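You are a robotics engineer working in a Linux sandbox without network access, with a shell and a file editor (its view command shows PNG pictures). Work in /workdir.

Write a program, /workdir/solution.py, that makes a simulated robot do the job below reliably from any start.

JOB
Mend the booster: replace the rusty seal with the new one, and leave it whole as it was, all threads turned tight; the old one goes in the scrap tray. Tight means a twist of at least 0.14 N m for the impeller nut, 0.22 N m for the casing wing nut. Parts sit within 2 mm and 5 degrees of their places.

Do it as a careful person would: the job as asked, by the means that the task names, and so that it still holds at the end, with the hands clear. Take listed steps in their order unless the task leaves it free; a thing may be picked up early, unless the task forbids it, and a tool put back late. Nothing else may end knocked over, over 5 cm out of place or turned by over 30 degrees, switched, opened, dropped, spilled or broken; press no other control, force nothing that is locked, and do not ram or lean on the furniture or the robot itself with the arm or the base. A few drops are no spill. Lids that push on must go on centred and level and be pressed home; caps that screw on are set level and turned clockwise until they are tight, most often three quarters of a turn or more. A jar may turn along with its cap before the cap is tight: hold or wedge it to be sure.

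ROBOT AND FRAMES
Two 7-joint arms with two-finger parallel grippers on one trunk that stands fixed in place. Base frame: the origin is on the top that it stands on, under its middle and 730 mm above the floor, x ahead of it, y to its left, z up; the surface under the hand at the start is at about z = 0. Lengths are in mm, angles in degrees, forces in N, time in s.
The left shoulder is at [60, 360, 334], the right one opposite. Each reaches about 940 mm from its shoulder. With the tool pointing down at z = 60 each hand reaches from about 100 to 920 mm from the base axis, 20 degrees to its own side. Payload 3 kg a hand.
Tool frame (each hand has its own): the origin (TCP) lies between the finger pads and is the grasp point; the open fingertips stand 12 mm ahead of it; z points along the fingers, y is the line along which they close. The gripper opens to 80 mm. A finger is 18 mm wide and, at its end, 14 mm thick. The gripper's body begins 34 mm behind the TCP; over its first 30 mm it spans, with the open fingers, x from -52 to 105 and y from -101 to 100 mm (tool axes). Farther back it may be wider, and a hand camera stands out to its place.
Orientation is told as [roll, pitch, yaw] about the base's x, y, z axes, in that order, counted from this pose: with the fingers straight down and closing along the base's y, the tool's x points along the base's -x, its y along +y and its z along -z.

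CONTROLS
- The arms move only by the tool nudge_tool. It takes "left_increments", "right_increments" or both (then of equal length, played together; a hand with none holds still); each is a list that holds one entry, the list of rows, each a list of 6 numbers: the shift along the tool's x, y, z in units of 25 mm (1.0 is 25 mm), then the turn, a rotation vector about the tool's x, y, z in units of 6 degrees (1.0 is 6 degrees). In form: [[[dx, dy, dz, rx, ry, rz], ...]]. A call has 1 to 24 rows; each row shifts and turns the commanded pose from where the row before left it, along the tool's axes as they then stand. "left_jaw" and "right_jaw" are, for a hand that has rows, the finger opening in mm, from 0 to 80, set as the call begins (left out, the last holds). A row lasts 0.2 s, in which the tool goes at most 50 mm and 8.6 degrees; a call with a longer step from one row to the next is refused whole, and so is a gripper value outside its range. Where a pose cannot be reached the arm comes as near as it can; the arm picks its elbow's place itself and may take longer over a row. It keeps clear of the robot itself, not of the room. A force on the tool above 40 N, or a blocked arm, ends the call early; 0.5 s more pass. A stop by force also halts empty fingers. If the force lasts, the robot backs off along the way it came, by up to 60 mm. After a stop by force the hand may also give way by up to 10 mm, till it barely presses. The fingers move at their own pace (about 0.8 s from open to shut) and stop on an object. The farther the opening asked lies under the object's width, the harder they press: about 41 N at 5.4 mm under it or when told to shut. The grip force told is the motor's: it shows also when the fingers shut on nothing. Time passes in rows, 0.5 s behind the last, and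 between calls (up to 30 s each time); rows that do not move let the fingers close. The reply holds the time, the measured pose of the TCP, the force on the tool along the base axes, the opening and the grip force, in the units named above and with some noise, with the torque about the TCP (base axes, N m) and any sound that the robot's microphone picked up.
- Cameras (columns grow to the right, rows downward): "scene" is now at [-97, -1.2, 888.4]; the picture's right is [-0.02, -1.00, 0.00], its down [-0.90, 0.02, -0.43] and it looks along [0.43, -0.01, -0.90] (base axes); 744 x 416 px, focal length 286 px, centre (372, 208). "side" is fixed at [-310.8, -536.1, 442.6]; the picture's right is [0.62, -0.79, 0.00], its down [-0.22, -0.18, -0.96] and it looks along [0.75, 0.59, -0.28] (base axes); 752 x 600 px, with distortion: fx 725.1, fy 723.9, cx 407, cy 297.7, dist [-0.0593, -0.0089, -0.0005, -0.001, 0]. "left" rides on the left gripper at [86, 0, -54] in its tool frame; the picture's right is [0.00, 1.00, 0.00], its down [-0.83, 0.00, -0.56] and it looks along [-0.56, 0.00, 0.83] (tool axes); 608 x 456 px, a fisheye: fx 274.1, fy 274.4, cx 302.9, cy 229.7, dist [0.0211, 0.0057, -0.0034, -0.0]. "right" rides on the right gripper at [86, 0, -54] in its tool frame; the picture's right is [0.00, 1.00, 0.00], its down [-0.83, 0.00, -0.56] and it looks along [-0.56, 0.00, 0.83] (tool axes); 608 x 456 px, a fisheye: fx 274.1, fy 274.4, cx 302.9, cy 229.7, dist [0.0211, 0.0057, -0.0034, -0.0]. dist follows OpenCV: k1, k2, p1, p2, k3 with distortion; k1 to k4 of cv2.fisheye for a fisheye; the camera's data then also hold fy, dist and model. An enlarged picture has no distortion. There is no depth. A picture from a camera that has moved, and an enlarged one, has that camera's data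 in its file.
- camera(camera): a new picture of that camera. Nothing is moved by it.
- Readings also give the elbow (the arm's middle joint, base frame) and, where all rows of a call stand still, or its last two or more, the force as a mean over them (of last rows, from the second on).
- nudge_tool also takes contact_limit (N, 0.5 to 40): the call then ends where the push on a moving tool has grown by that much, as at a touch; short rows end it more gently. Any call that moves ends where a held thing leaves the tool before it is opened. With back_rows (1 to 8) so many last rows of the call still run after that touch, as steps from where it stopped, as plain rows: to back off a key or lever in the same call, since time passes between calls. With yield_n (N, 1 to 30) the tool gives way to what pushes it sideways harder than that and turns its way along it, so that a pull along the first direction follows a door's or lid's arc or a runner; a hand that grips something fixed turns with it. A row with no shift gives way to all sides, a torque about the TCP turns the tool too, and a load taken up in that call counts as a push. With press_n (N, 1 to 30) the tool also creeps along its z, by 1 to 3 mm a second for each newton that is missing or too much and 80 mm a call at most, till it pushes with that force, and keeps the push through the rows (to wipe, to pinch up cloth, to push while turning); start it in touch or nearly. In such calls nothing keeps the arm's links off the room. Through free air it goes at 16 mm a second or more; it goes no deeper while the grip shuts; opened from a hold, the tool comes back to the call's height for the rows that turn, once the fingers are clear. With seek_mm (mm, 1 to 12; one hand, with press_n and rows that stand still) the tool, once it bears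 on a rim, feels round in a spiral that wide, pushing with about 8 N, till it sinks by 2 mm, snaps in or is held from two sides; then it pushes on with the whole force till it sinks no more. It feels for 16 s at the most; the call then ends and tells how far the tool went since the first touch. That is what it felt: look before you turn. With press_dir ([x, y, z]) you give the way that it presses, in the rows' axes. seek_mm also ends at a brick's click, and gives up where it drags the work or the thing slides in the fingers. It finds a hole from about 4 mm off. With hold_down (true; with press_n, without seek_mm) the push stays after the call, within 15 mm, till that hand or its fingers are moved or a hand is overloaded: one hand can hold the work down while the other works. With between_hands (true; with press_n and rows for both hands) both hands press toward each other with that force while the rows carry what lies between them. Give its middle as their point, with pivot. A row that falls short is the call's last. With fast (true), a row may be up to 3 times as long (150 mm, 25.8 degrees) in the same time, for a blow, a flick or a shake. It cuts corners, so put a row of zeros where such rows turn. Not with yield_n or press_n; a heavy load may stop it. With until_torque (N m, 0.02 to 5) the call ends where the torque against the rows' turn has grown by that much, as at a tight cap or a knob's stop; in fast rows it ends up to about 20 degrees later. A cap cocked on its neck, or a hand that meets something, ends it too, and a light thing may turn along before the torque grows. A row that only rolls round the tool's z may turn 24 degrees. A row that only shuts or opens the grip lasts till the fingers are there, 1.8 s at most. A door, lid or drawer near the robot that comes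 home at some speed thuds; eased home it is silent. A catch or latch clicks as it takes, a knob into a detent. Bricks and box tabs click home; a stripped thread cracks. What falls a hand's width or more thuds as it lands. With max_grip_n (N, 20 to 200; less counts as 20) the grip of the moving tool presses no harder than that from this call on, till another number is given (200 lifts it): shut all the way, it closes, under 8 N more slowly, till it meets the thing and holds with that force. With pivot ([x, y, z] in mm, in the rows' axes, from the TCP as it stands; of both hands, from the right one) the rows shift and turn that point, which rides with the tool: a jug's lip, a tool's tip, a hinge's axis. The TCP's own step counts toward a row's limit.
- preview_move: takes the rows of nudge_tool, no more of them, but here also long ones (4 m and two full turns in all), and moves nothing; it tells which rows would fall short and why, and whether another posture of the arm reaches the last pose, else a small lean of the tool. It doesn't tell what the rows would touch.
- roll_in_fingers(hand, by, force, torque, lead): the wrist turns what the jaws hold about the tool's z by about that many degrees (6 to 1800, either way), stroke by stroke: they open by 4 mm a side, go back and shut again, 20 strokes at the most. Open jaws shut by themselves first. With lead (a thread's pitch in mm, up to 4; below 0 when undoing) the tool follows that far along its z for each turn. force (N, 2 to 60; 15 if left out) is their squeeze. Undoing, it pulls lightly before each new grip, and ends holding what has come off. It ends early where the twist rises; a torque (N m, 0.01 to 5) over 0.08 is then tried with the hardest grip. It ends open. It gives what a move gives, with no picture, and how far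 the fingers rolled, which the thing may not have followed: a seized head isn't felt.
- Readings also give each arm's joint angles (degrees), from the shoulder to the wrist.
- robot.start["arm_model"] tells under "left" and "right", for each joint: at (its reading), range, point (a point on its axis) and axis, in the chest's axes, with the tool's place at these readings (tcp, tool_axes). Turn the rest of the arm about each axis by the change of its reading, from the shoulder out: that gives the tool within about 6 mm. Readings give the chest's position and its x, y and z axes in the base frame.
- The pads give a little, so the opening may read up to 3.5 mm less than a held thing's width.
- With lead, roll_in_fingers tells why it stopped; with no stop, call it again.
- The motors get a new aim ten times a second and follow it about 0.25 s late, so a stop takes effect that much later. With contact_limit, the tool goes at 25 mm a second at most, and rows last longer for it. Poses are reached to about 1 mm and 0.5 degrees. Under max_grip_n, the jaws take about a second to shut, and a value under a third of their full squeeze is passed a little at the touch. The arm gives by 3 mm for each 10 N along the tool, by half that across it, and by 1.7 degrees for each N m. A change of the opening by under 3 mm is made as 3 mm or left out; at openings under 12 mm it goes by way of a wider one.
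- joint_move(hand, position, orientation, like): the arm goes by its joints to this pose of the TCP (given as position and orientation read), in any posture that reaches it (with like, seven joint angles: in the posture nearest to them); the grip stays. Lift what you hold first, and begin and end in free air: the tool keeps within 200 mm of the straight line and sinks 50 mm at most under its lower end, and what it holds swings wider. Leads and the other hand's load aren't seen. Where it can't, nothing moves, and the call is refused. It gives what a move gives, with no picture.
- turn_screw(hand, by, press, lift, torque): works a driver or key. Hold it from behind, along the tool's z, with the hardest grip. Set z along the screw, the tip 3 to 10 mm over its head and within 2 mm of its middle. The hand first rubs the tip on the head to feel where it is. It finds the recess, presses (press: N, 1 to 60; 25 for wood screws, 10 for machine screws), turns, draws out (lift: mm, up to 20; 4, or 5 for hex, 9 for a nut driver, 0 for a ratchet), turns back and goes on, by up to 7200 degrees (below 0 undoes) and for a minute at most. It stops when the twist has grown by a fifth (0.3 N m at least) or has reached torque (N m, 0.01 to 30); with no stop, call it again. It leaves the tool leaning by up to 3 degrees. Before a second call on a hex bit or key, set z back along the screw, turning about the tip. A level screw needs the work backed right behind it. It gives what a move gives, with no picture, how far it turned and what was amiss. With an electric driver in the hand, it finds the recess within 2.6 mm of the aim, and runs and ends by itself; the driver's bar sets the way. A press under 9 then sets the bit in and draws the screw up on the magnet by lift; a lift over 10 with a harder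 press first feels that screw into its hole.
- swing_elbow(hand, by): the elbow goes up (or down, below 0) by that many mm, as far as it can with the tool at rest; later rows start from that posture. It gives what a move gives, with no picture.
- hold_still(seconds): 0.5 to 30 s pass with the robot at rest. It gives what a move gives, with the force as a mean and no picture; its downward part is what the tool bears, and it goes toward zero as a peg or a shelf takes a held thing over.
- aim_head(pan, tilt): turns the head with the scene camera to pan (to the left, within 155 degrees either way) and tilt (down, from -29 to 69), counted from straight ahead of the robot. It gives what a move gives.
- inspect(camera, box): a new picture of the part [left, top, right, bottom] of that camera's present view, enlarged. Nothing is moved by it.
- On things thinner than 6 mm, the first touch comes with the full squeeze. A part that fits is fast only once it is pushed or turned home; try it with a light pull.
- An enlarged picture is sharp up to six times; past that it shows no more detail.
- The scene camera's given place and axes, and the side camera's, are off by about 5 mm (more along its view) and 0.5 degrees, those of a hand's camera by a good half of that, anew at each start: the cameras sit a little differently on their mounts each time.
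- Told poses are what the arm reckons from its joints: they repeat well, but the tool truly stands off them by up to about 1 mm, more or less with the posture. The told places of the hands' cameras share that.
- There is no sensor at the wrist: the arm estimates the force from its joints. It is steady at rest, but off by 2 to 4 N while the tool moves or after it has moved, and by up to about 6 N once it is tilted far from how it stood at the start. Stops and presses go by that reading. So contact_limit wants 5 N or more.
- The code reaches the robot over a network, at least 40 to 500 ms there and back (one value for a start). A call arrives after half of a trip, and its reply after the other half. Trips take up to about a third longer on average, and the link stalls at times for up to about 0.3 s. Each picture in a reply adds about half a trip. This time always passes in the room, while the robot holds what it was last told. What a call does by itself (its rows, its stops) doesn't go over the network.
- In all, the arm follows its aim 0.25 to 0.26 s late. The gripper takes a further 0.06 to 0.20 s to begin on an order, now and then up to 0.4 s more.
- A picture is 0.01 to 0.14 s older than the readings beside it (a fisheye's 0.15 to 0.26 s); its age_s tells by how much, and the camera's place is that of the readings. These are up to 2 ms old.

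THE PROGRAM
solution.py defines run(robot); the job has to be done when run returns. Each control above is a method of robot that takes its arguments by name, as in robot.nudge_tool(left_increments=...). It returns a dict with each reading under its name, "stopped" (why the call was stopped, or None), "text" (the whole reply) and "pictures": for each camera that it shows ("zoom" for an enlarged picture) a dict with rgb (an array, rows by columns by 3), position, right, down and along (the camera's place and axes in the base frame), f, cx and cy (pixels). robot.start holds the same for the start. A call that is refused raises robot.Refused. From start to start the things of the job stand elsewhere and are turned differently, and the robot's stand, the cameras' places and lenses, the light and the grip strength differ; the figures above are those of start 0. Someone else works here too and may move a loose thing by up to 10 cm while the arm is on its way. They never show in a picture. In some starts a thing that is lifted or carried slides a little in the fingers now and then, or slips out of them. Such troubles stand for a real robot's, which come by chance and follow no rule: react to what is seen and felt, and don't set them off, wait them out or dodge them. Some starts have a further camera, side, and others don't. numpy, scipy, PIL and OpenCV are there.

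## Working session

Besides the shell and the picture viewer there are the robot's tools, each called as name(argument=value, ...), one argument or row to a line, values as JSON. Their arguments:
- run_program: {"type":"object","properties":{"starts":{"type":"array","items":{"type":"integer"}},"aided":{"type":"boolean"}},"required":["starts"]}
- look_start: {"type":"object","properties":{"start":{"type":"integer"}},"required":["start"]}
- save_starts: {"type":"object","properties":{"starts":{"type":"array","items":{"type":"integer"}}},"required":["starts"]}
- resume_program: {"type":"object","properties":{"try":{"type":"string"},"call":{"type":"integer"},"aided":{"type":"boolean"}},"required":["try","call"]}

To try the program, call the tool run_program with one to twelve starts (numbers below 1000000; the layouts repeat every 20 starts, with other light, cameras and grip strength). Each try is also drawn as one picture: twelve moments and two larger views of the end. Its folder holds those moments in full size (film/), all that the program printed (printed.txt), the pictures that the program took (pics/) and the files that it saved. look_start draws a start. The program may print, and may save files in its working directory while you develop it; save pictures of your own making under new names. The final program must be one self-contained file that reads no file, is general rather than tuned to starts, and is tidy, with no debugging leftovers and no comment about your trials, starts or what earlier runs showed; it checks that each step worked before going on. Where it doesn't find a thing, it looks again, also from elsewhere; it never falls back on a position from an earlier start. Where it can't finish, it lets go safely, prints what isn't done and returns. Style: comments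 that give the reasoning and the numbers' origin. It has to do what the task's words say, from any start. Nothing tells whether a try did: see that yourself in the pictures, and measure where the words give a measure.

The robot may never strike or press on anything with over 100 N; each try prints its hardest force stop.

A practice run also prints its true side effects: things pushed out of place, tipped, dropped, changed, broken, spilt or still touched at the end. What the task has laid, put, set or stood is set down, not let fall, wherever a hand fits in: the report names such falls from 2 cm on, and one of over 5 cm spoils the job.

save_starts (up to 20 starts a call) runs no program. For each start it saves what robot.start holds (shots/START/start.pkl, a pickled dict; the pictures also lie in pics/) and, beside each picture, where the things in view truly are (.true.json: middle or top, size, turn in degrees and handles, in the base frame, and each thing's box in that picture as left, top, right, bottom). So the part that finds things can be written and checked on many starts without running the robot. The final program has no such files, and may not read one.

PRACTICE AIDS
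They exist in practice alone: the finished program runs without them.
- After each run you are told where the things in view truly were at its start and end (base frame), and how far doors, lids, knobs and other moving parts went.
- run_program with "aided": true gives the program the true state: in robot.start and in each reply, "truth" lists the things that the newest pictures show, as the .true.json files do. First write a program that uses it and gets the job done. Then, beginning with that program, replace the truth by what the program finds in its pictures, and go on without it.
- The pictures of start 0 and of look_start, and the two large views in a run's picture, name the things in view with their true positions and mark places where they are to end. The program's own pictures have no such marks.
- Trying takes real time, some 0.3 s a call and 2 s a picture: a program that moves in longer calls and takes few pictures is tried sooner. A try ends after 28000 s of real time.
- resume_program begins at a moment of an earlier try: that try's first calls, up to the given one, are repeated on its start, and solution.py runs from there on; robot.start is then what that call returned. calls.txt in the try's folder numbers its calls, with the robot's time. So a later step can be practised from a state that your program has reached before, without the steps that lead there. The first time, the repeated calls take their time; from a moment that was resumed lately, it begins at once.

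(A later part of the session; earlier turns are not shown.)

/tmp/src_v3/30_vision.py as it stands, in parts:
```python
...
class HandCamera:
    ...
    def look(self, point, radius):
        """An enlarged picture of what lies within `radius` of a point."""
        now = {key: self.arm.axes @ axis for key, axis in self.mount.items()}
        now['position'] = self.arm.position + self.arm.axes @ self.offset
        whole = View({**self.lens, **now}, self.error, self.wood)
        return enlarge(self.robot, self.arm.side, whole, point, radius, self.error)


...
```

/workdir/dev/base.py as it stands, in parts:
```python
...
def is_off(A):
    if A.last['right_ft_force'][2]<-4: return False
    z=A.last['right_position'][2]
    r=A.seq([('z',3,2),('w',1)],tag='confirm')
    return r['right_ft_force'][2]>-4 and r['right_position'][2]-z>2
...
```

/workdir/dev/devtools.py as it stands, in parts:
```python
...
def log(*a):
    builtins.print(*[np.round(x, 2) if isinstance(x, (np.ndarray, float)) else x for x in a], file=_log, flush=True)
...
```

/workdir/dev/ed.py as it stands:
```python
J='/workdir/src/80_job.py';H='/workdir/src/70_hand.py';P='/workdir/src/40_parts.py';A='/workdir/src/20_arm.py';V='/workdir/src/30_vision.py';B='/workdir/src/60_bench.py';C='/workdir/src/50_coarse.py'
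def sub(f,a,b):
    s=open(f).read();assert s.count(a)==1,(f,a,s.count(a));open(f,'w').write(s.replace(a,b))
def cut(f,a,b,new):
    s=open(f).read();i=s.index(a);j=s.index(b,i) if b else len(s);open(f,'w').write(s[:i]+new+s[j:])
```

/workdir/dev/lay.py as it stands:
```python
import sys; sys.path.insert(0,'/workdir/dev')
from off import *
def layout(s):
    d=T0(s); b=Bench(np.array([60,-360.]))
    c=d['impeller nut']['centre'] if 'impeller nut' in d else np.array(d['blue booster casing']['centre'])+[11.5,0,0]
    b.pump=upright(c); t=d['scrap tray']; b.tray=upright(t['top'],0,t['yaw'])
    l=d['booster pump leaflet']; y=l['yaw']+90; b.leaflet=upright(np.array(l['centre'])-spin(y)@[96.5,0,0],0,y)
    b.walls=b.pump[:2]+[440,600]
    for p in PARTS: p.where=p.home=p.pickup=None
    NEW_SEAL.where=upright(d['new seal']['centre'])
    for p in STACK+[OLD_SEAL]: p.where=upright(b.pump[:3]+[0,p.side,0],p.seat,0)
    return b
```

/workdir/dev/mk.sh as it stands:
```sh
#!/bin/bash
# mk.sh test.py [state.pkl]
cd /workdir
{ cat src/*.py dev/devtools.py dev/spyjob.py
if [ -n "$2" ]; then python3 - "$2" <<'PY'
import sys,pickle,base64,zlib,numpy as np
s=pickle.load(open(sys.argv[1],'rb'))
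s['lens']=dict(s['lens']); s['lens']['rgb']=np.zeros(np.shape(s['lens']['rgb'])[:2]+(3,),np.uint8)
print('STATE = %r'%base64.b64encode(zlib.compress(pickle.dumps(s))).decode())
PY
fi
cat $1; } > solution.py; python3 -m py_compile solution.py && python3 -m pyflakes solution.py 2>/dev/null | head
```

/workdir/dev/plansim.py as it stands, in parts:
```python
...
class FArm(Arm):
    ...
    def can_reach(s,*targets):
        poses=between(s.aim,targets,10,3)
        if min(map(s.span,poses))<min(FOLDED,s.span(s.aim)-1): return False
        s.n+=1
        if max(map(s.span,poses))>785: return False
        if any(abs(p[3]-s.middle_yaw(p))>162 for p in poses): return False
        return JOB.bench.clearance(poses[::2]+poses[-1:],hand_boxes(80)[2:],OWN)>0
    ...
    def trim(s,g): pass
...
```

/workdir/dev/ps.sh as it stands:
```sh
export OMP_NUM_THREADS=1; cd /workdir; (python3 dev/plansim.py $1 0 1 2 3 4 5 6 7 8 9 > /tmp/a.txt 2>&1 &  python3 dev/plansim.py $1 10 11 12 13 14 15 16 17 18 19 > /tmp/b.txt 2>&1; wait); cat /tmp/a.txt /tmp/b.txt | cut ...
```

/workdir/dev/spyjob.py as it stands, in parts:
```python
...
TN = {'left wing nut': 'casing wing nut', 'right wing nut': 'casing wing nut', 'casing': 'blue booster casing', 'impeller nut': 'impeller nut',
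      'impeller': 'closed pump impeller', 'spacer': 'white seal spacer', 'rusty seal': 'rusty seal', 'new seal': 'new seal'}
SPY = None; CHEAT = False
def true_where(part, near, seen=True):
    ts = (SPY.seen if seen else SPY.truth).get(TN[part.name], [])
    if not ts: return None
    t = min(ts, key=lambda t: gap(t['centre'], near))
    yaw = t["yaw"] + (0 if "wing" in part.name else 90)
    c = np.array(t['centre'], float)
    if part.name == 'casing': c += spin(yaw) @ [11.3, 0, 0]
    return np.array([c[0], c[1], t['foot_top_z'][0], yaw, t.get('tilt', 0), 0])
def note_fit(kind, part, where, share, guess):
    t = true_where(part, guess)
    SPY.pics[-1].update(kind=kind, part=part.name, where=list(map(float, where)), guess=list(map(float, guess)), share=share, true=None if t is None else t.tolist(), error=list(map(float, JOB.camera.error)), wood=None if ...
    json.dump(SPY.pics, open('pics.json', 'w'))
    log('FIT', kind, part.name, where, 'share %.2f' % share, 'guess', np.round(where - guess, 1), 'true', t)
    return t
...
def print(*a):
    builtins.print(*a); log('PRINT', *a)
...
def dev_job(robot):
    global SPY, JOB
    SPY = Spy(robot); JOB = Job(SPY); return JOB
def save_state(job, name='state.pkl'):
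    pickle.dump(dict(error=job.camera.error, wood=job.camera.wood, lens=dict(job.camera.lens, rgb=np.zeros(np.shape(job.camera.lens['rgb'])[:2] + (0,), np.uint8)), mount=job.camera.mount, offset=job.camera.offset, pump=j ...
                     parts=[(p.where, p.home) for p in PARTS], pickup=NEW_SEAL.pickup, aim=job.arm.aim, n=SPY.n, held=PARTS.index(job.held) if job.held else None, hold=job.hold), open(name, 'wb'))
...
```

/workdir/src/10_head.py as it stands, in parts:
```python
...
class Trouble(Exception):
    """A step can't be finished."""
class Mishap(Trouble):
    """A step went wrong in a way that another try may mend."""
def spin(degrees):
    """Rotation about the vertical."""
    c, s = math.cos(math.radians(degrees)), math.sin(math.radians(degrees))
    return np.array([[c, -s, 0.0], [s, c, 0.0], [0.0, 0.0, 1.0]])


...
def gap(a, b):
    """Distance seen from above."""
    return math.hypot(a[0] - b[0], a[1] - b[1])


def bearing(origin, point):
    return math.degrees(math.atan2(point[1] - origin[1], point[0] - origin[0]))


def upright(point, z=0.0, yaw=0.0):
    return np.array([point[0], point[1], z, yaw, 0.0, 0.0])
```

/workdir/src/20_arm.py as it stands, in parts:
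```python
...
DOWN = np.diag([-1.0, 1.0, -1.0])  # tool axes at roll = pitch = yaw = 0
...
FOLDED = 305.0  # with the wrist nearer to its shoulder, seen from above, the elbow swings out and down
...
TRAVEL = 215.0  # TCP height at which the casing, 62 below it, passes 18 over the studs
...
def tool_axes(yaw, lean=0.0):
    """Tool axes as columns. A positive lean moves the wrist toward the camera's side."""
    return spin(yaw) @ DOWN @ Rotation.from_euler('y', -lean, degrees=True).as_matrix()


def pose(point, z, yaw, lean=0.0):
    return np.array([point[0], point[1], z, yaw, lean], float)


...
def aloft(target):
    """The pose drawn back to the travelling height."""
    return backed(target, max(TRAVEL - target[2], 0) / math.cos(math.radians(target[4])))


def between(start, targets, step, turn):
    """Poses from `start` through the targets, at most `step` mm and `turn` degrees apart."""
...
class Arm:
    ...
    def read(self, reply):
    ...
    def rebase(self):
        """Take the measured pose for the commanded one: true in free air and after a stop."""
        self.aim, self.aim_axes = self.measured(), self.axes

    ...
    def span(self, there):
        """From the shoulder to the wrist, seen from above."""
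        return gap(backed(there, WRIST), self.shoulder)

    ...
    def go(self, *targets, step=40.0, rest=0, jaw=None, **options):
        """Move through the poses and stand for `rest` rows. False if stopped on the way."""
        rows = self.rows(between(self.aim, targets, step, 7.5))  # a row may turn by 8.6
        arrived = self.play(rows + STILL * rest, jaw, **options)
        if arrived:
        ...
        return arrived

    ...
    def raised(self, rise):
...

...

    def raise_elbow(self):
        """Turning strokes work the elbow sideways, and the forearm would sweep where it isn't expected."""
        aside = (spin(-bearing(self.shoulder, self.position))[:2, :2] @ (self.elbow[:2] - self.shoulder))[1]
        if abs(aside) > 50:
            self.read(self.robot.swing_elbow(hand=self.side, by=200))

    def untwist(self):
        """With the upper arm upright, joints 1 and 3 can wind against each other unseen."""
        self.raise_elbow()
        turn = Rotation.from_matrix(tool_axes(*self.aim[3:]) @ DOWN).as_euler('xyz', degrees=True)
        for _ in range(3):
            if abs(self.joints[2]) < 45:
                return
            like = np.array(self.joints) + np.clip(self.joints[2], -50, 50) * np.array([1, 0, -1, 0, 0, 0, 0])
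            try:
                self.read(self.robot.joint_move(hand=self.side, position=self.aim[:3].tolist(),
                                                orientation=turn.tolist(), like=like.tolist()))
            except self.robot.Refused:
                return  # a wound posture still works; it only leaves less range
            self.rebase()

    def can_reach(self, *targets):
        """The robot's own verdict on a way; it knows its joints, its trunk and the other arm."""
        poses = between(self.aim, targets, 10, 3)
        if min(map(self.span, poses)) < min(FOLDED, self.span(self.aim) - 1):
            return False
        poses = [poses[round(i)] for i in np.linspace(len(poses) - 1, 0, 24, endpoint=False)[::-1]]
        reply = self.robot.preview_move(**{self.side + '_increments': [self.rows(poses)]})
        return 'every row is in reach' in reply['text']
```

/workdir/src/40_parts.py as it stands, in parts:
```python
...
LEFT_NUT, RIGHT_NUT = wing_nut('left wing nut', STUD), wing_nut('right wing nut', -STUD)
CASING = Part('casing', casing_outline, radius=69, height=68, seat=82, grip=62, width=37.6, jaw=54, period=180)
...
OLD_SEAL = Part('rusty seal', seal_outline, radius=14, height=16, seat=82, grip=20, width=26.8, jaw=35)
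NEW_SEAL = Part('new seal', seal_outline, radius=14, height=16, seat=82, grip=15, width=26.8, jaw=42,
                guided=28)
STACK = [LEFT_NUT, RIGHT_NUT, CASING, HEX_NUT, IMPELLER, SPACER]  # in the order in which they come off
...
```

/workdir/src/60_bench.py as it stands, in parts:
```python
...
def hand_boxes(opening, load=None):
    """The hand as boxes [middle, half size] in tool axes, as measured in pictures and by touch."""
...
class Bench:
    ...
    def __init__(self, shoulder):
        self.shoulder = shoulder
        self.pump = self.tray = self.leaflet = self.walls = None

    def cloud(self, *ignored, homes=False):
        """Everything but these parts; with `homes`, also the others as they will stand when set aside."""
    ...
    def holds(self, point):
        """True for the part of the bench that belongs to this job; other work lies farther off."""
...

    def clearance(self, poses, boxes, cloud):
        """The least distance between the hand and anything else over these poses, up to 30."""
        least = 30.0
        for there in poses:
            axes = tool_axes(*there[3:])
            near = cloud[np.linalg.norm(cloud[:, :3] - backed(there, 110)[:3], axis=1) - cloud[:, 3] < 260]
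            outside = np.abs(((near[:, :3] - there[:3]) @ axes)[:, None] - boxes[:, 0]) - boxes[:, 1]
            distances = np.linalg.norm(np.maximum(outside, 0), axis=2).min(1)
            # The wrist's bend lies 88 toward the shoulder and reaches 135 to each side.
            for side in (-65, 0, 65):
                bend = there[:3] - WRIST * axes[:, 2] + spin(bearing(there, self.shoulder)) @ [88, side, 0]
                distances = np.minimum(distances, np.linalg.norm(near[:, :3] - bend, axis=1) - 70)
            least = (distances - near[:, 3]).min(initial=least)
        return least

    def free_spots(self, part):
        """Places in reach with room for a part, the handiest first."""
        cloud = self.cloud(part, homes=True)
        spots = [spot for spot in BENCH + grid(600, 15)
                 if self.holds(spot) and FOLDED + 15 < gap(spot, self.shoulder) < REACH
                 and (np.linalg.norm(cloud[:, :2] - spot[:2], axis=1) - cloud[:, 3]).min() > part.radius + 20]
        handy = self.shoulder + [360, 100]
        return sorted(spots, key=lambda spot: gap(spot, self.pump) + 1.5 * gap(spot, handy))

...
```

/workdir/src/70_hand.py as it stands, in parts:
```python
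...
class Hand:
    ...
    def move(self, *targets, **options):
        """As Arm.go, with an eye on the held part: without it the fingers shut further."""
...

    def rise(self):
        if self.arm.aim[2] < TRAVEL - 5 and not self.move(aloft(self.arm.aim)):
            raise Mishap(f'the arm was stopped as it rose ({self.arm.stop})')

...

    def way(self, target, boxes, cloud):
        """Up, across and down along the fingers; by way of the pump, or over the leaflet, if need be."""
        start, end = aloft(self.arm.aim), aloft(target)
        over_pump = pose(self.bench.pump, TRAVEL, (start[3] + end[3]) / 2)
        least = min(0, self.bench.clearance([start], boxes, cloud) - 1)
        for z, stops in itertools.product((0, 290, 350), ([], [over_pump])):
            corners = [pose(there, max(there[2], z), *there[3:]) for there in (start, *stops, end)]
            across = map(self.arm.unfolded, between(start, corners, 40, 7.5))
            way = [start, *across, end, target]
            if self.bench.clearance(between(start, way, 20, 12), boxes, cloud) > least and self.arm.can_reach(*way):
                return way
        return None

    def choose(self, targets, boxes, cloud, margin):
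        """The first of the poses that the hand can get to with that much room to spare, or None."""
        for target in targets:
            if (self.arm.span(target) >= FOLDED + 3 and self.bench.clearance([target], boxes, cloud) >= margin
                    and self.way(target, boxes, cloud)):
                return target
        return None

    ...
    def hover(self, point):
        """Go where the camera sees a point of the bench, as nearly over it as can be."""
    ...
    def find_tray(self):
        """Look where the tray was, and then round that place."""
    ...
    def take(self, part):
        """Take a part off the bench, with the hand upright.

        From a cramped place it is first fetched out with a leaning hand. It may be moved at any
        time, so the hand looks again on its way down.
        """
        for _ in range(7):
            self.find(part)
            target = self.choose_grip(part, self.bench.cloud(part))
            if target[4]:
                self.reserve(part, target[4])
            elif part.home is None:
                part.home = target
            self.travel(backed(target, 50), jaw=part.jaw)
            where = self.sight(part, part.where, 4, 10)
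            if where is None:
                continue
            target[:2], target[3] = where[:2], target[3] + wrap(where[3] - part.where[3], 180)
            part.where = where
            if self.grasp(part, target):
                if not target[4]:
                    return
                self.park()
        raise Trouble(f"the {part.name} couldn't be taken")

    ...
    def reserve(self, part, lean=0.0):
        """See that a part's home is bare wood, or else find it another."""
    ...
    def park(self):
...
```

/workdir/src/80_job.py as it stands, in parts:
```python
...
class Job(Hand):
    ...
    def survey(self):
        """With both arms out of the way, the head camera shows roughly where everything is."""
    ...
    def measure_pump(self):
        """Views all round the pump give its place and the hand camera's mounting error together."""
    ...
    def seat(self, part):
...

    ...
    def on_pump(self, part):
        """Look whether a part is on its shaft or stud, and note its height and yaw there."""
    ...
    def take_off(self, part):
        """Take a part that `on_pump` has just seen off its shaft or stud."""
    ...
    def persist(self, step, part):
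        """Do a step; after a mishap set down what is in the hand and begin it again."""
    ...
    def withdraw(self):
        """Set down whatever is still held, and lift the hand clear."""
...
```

View /tmp/m1.png

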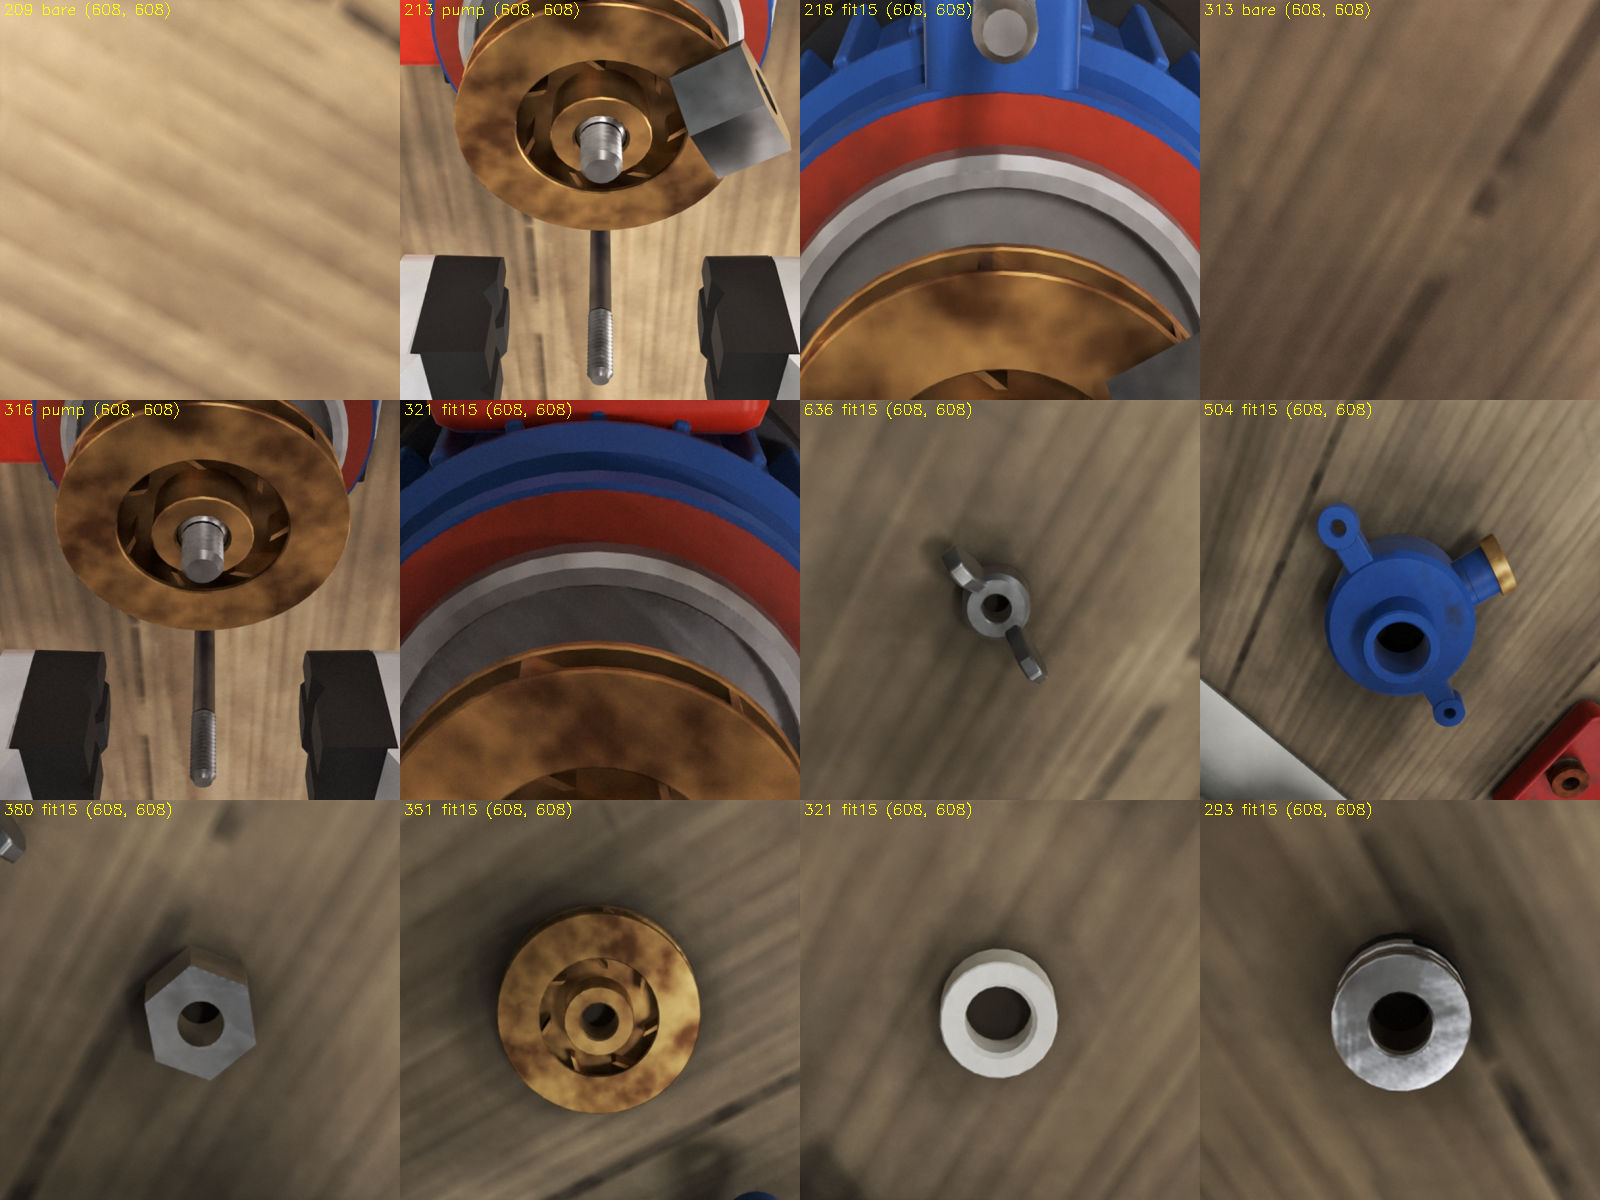

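```bash
cd /workdir && cp -r src /tmp/src_v4
python3 - <<'E'
exec(open('dev/ed.py').read())
cut(A,"    def raise_elbow(self):","    def can_reach(self",'''    def raise_elbow(self):
        """Left to itself the elbow drifts sideways, and the forearm would sweep where it isn't expected."""
        aside = ((self.elbow[:2] - self.shoulder) @ spin(bearing(self.shoulder, self.position))[:2, :2])[1]
        if abs(aside) > 25:
            self.read(self.robot.swing_elbow(hand=self.side, by=200))

    def untwist(self):
        """With the upper arm upright, joints 1 and 3 can wind against each other unseen."""
        turn = Rotation.from_matrix(tool_axes(*self.aim[3:]) @ DOWN).as_euler('xyz', degrees=True)
        for _ in range(3):
            if abs(self.joints[2]) < 75:
                return
            like = self.joints + np.sign(self.joints[2]) * np.array([60, 0, -60, 0, 0, 0, 0])
            try:
                self.read(self.robot.joint_move(hand=self.side, position=self.aim[:3].tolist(),
                                                orientation=turn.tolist(), like=like.tolist()))
            except self.robot.Refused:
                return  # a wound posture still works; it only leaves less range
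            self.rebase()

''')
cut(H,"    def rise(self):","    def way(self",'''    def follow(self, legs, jaw=None):
        """Go through lists of poses, and set the elbow right between them. False if stopped."""
        for leg in legs:
            if not self.move(*leg, rest=1, jaw=jaw):
                return False
            self.arm.raise_elbow()
        return True

    def rise(self):
        if self.arm.aim[2] < TRAVEL - 5:
            self.arm.raise_elbow()
            if not self.follow([[aloft(self.arm.aim)]]):
                raise Mishap(f'the arm was stopped as it rose ({self.arm.stop})')
        self.arm.untwist()

    def travel(self, target, jaw=None):
        """The elbow drifts most on the way down, so that is done 60 at a time."""
        arm = self.arm
        self.rise()
        way = self.way(aloft(target), hand_boxes(max(arm.opening, jaw or 0), self.held), self.bench.cloud())
        if way is None:
            self.bench.barred.append(target)
            raise Mishap('the hand finds no free way')
        stages = between(way[-1], [target], 60, 7.5) if target[2] < TRAVEL else []
        if not self.follow([way] + [[stage] for stage in stages], jaw):
            self.bench.barred.append(target)
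            raise Mishap(f'the arm was stopped on its way ({arm.stop})')
        arm.trim(0.6)

''')
sub(H,'''            if (self.arm.span(target) >= FOLDED + 3 and self.bench.clearance([target], boxes, cloud) >= margin
                    and self.way(target, boxes, cloud)):''','''            if (self.arm.span(target) >= FOLDED + 3 and not self.bench.bars(target)
                    and self.bench.clearance([target], boxes, cloud) >= margin and self.way(target, boxes, cloud)):''')
sub(H,'''        if part.home is None:
            self.reserve(part)
        self.set_down''','''        if part.home is None or self.bench.bars(part.home):
            self.reserve(part)
        self.set_down''')
sub(B,'''        self.pump = self.tray = self.leaflet = self.walls = None
''','''        self.pump = self.tray = self.leaflet = self.walls = None
        self.barred = []  # poses that the arm failed to get to
''')
sub(B,'''    def clearance(self, poses''','''    def bars(self, there):
        return any(gap(aloft(there), aloft(failed)) < 20 and np.abs(there[3:] - failed[3:]).max() < 20
                   for failed in self.barred)

    def clearance(self, poses''')
sub(B,'''                 if self.holds(spot) and FOLDED + 15''','''                 if self.holds(spot) and spot[0] > 120 and FOLDED + 15''')
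sub(B,'''        """Places in reach with room for a part, the handiest first."""''','''        """Places in reach with room for a part, the handiest first; none beside the head's post."""''')
sub(B,"axis=1) - 70)","axis=1) - 78)")
E
cat dev/plansim.py; bash dev/ps.sh 1
```

```text
import sys,time; sys.path.insert(0,'/workdir/dev')
from lay import *
OWN=np.array([[60,360,z,101] for z in range(0,420,30)]+[[60,360,333,118]]+[[0,0,z,35] for z in range(0,120,20)],float)
class FArm(Arm):
    def __init__(s): s.shoulder=np.array([60,-360.]); s.opening=80; s.n=0; s.stop=''
    def can_reach(s,*targets):
        poses=between(s.aim,targets,10,3)
        if min(map(s.span,poses))<min(FOLDED,s.span(s.aim)-1): return False
        s.n+=1
        if max(map(s.span,poses))>785: return False
        if any(abs(p[3]-s.middle_yaw(p))>162 for p in poses): return False
        return JOB.bench.clearance(poses[::2]+poses[-1:],hand_boxes(80)[2:],OWN)>0
    def untwist(s): pass
    def trim(s,g): pass
    def go(s,*t,jaw=None,**o):
        s.aim=t[-1].copy(); s.top=max([getattr(s,'top',0)]+[p[2] for p in t])
        if jaw is not None: s.opening=jaw
        return True
class FJob(Job):
    def __init__(s,b): s.arm=FArm(); s.bench=b; s.held=None; s.arm.aim=pose(b.pump,215,90)
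    def is_bare(s,*a): return True
    def find(s,p): s.hover(p.where)
def carry(job,part,target):
    job.held=part; job.arm.opening=part.width; part.where=None; job.travel(backed(target,25)); job.arm.aim=target.copy(); job.held=None
def fetch(job,part,out):
    job.hover(part.where); t=job.choose_grip(part,job.bench.cloud(part))
    c=job.bench.clearance([t],hand_boxes(part.jaw),job.bench.cloud(part))
    if t[4] or c<10: out.append('%s lean%d c%.0f'%(part.name,t[4],c))
    if t[4]:
        if len(out)>9: raise Trouble('loop')
        job.reserve(part,t[4]); job.travel(backed(t,50),jaw=part.jaw); job.arm.aim=t.copy()
        h=part.home.copy(); h[4]=t[4]; h[2]=t[2]; carry(job,part,h); 
        c=job.bench.clearance([h],hand_boxes(part.jaw),job.bench.cloud(part)); out.append('repark c%.0f'%c)
        part.where=upright(part.home,0,part.home[3]); return fetch(job,part,out)
    job.travel(backed(t,50),jaw=part.jaw); job.arm.aim=t.copy()
    carry(job,part,pose(job.seat(part),140+part.grip,job.work_yaw(part))); part.where=job.seat(part); part.home=part.pickup=None
def sim(s,rng=None):
    global JOB
    b=layout(s)
    if rng is not None:
        b.leaflet[:2]+=rng.normal(0,4,2); b.leaflet[3]+=rng.normal(0,1)
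    JOB=job=FJob(b); out=[]; t0=time.time()
    try:
        job.hover(b.tray); job.share_bench(NEW_SEAL)
        out.append(' '.join('%d,%d'%tuple(p.home[:2]) for p in STACK))
        for part in STACK:
            job.reserve(part); job.travel(pose(job.seat(part),180,job.work_yaw(part)),jaw=part.jaw)
            job.arm.aim[3]=job.arm.middle_yaw(job.seat(part))+90 if part.pitch else job.arm.aim[3]
            carry(job,part,part.home); part.where=upright(part.home,0,part.home[3]+(rng.uniform(-29,29) if rng is not None and part.side else 0))
        part=OLD_SEAL; job.travel(pose(job.seat(part),170,90),jaw=35); job.held=part; part.where=None; job.arm.opening=27; job.hold=np.array([0,0,20,0,0.])
        job.hover(b.tray); t=job.choose_tray_pose(part,b.cloud())
        if t is None: raise Trouble('tray')
        if t[4]: out.append('tray lean %d'%t[4])
        carry(job,part,t); part.where=upright(t,4); job.hover(b.tray)
        for part in [NEW_SEAL]+STACK[::-1]: fetch(job,part,out)
    except Trouble as e: out.append('FAIL %s'%e)
    print(s,'prev',job.arm.n,'top',int(job.arm.top),'%.0fs'%(time.time()-t0),' | '.join(out),flush=True)
if __name__=='__main__':
    seed=int(sys.argv[1])
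    for s in map(int,sys.argv[2:]): sim(s,np.random.default_rng(seed*100+s) if seed else None)
Traceback (most recent call last):
  File "/workdir/dev/plansim.py", line 60, in <module>
    for s in map(int,sys.argv[2:]): sim(s,np.random.default_rng(seed*100+s) if seed else None)
                                    ~~~^^^^^^^^^^^^^^^^^^^^^^^^^^^^^^^^^^^^^^^^^^^^^^^^^^^^^^^
  File "/workdir/dev/plansim.py", line 44, in sim
    job.hover(b.tray); job.share_bench(NEW_SEAL)
    ~~~~~~~~~^^^^^^^^
  File "src", line 917, in hover
  File "src", line 874, in travel
  File "src", line 855, in follow
  File "src", line 208, in raise_elbow
AttributeError: 'FArm' object has no attribute 'elbow'
Traceback (most recent call last):
  File "/workdir/dev/plansim.py", line 60, in <module>
    for s in map(int,sys.argv[2:]): sim(s,np.random.default_rng(seed*100+s) if seed else None)
                                    ~~~^^^^^^^^^^^^^^^^^^^^^^^^^^^^^^^^^^^^^^^^^^^^^^^^^^^^^^^
  File "/workdir/dev/plansim.py", line 44, in sim
    job.hover(b.tray); job.share_bench(NEW_SEAL)
    ~~~~~~~~~^^^^^^^^
  File "src", line 917, in hover
  File "src", line 874, in travel
  File "src", line 855, in follow
  File "src", line 208, in raise_elbow
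AttributeError: 'FArm' object has no attribute 'elbow'
```

```bash
cd /workdir && sed -i 's/    def untwist(s): pass/    def untwist(s): pass\n    def raise_elbow(s): pass/' dev/plansim.py && bash dev/ps.sh 1; cat dev/lay.py
```

```text
0 prev 96 top 290 5s 165,30 420,-405 420,-255 195,-30 510,-345 540,-285 | new seal lean24 c7 | repark c13
1 prev 84 top 290 5s 390,-435 480,-390 435,-270 180,-60 555,-300 405,-375 | tray lean 12 | new seal lean0 c7
2 prev 99 top 227 2s 495,-360 210,-75 405,-285 435,-150 390,-90 390,-165
3 prev 84 top 290 6s 525,-375 390,-420 420,-255 480,-345 540,-285 390,-360 | tray lean 20
4 prev 214 top 290 10s 525,-375 405,-405 390,-285 540,-315 195,-60 375,-135 | new seal lean35 c8 | repark c13
5 prev 96 top 227 3s 195,-60 510,-180 420,-255 405,-45 435,-120 360,-150
6 prev 84 top 227 6s 450,15 450,-150 405,-255 450,-375 495,-330 390,-360
7 prev 293 top 227 9s 375,315 300,285 390,-345 330,0 360,240 300,-60 | new seal lean12 c8 | repark c13
8 prev 84 top 227 2s 225,-75 435,-75 420,-255 465,-150 540,-195 420,-135
9 prev 84 top 227 4s 435,-390 150,-45 375,-285 495,-330 375,-90 360,-150 | new seal lean0 c7
10 prev 84 top 290 6s 315,150 435,-465 390,-360 495,-420 540,-375 360,-180 | tray lean 12
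11 prev 84 top 290 8s 315,210 405,210 405,-405 195,150 165,75 345,-195
12 prev 129 top 290 6s 315,255 135,30 405,-315 135,-45 135,210 315,-165
13 prev 84 top 227 8s 240,180 330,195 390,-405 135,90 390,150 375,-225 | new seal lean0 c10
14 prev 84 top 227 3s 540,-120 540,-195 420,-255 480,-165 435,-120 360,-150 | new seal lean0 c6
15 prev 96 top 290 3s 435,-390 180,-60 420,-255 495,-345 540,-285 390,-360 | right wing nut lean0 c7
16 prev 84 top 227 2s 480,-165 360,-75 420,-255 420,-120 330,-180 375,-135 | new seal lean0 c7
17 prev 84 top 227 4s 180,-60 495,-360 420,-270 405,-375 540,-285 465,-165
18 prev 96 top 227 3s 405,-405 390,-105 375,-285 330,-165 480,-345 375,-165 | tray lean 20
19 prev 84 top 290 4s 510,-330 390,-360 420,-255 540,-255 210,-75 525,-195 | new seal lean0 c9
import sys; sys.path.insert(0,'/workdir/dev')
from off import *
def layout(s):
    d=T0(s); b=Bench(np.array([60,-360.]))
    c=d['impeller nut']['centre'] if 'impeller nut' in d else np.array(d['blue booster casing']['centre'])+[11.5,0,0]
    b.pump=upright(c); t=d['scrap tray']; b.tray=upright(t['top'],0,t['yaw'])
    l=d['booster pump leaflet']; y=l['yaw']+90; b.leaflet=upright(np.array(l['centre'])-spin(y)@[96.5,0,0],0,y)
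    b.walls=b.pump[:2]+[440,600]
    for p in PARTS: p.where=p.home=p.pickup=None
    NEW_SEAL.where=upright(d['new seal']['centre'])
    for p in STACK+[OLD_SEAL]: p.where=upright(b.pump[:3]+[0,p.side,0],p.seat,0)
    return b
```

```bash
cd /workdir && cat > dev/t34.py <<'E'
def run(robot):
    job = dev_job(robot); arm = job.arm
    rng = np.random.default_rng(int(abs(robot.start['right_position'][0] * 10)))
    job.survey(); job.measure_pump(); job.find_tray(); job.persist(job.share_bench, NEW_SEAL)
    def truth(part, avoid):
        job.robot.camera(camera='scene'); job.robot.camera(camera='right')
        ts = [t for t in SPY.truth.get(TN[part.name], []) if all(gap(t['centre'], a) > 3 for a in avoid)]
        return ts[0] if ts else None
    avoid = [job.seat(RIGHT_NUT)]
    for part in STACK + [OLD_SEAL]:
        try:
            for k in range(3):
                if not job.on_pump(part): raise Trouble('not on pump')
                log('STEP drop', part.name, SPY.n); save_state(job, 'state_drop_%s_%d.pkl' % (part.name.replace(' ', '_'), k))
                job.take_off(part)
                if k == 2:
                    job.park(); break
                job.move(arm.raised(rng.uniform(3, 30)))
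                side = rng.normal(0, 2.0, 2) * (k + 0.3)
                log('DROPAT', SPY.n); save_state(job, 'state_held_%s_%d.pkl' % (part.name.replace(' ', '_'), k))
                job.held = None
                arm.go(arm.aim + [*side, 70, 0, 0], step=35, jaw=part.width + 8, rest=8)
                arm.go(pose(job.bench.pump, 260, arm.aim[3]))
                t = truth(part, avoid if part.side else [])
                rel = np.array(t['centre']) - job.seat(part)[:3] * [1, 1, 0]
                print('DROP', part.name, k, rel.round(), 'tilt', t['tilt'], 'yaw', t['yaw'], t['foot_top_z'], SPY.n)
                part.where = upright(t['centre'], t['foot_top_z'][0], t['yaw'])
                save_state(job, 'state_fell_%s_%d.pkl' % (part.name.replace(' ', '_'), k))
                if np.hypot(*rel[:2]) > (14 if part is CASING else 3) or t['tilt'] > 8:
                    if part is LEFT_NUT: avoid = [t['centre']]
                    if job.bench.holds(part.where):
                        job.hover(part.where)
                        for r in (130, 40):
                            job.camera.look(np.array(t['centre']), r)
                            SPY.pics[-1].update(kind='fallen%d' % r, part=part.name, true=t, error=list(map(float, job.camera.error)), wood=list(map(float, job.camera.wood)), pump=list(map(float, job.bench.pump)))
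                        json.dump(SPY.pics, open('pics.json', 'w'))
                    break
            if part is LEFT_NUT and k == 2: avoid = [part.where]
        except Trouble as e:
            print('TROUBLE', part.name, e)
            if not part.side: break
    job.withdraw()
E
bash dev/mk.sh dev/t34.py
```

```text
(no output)
```

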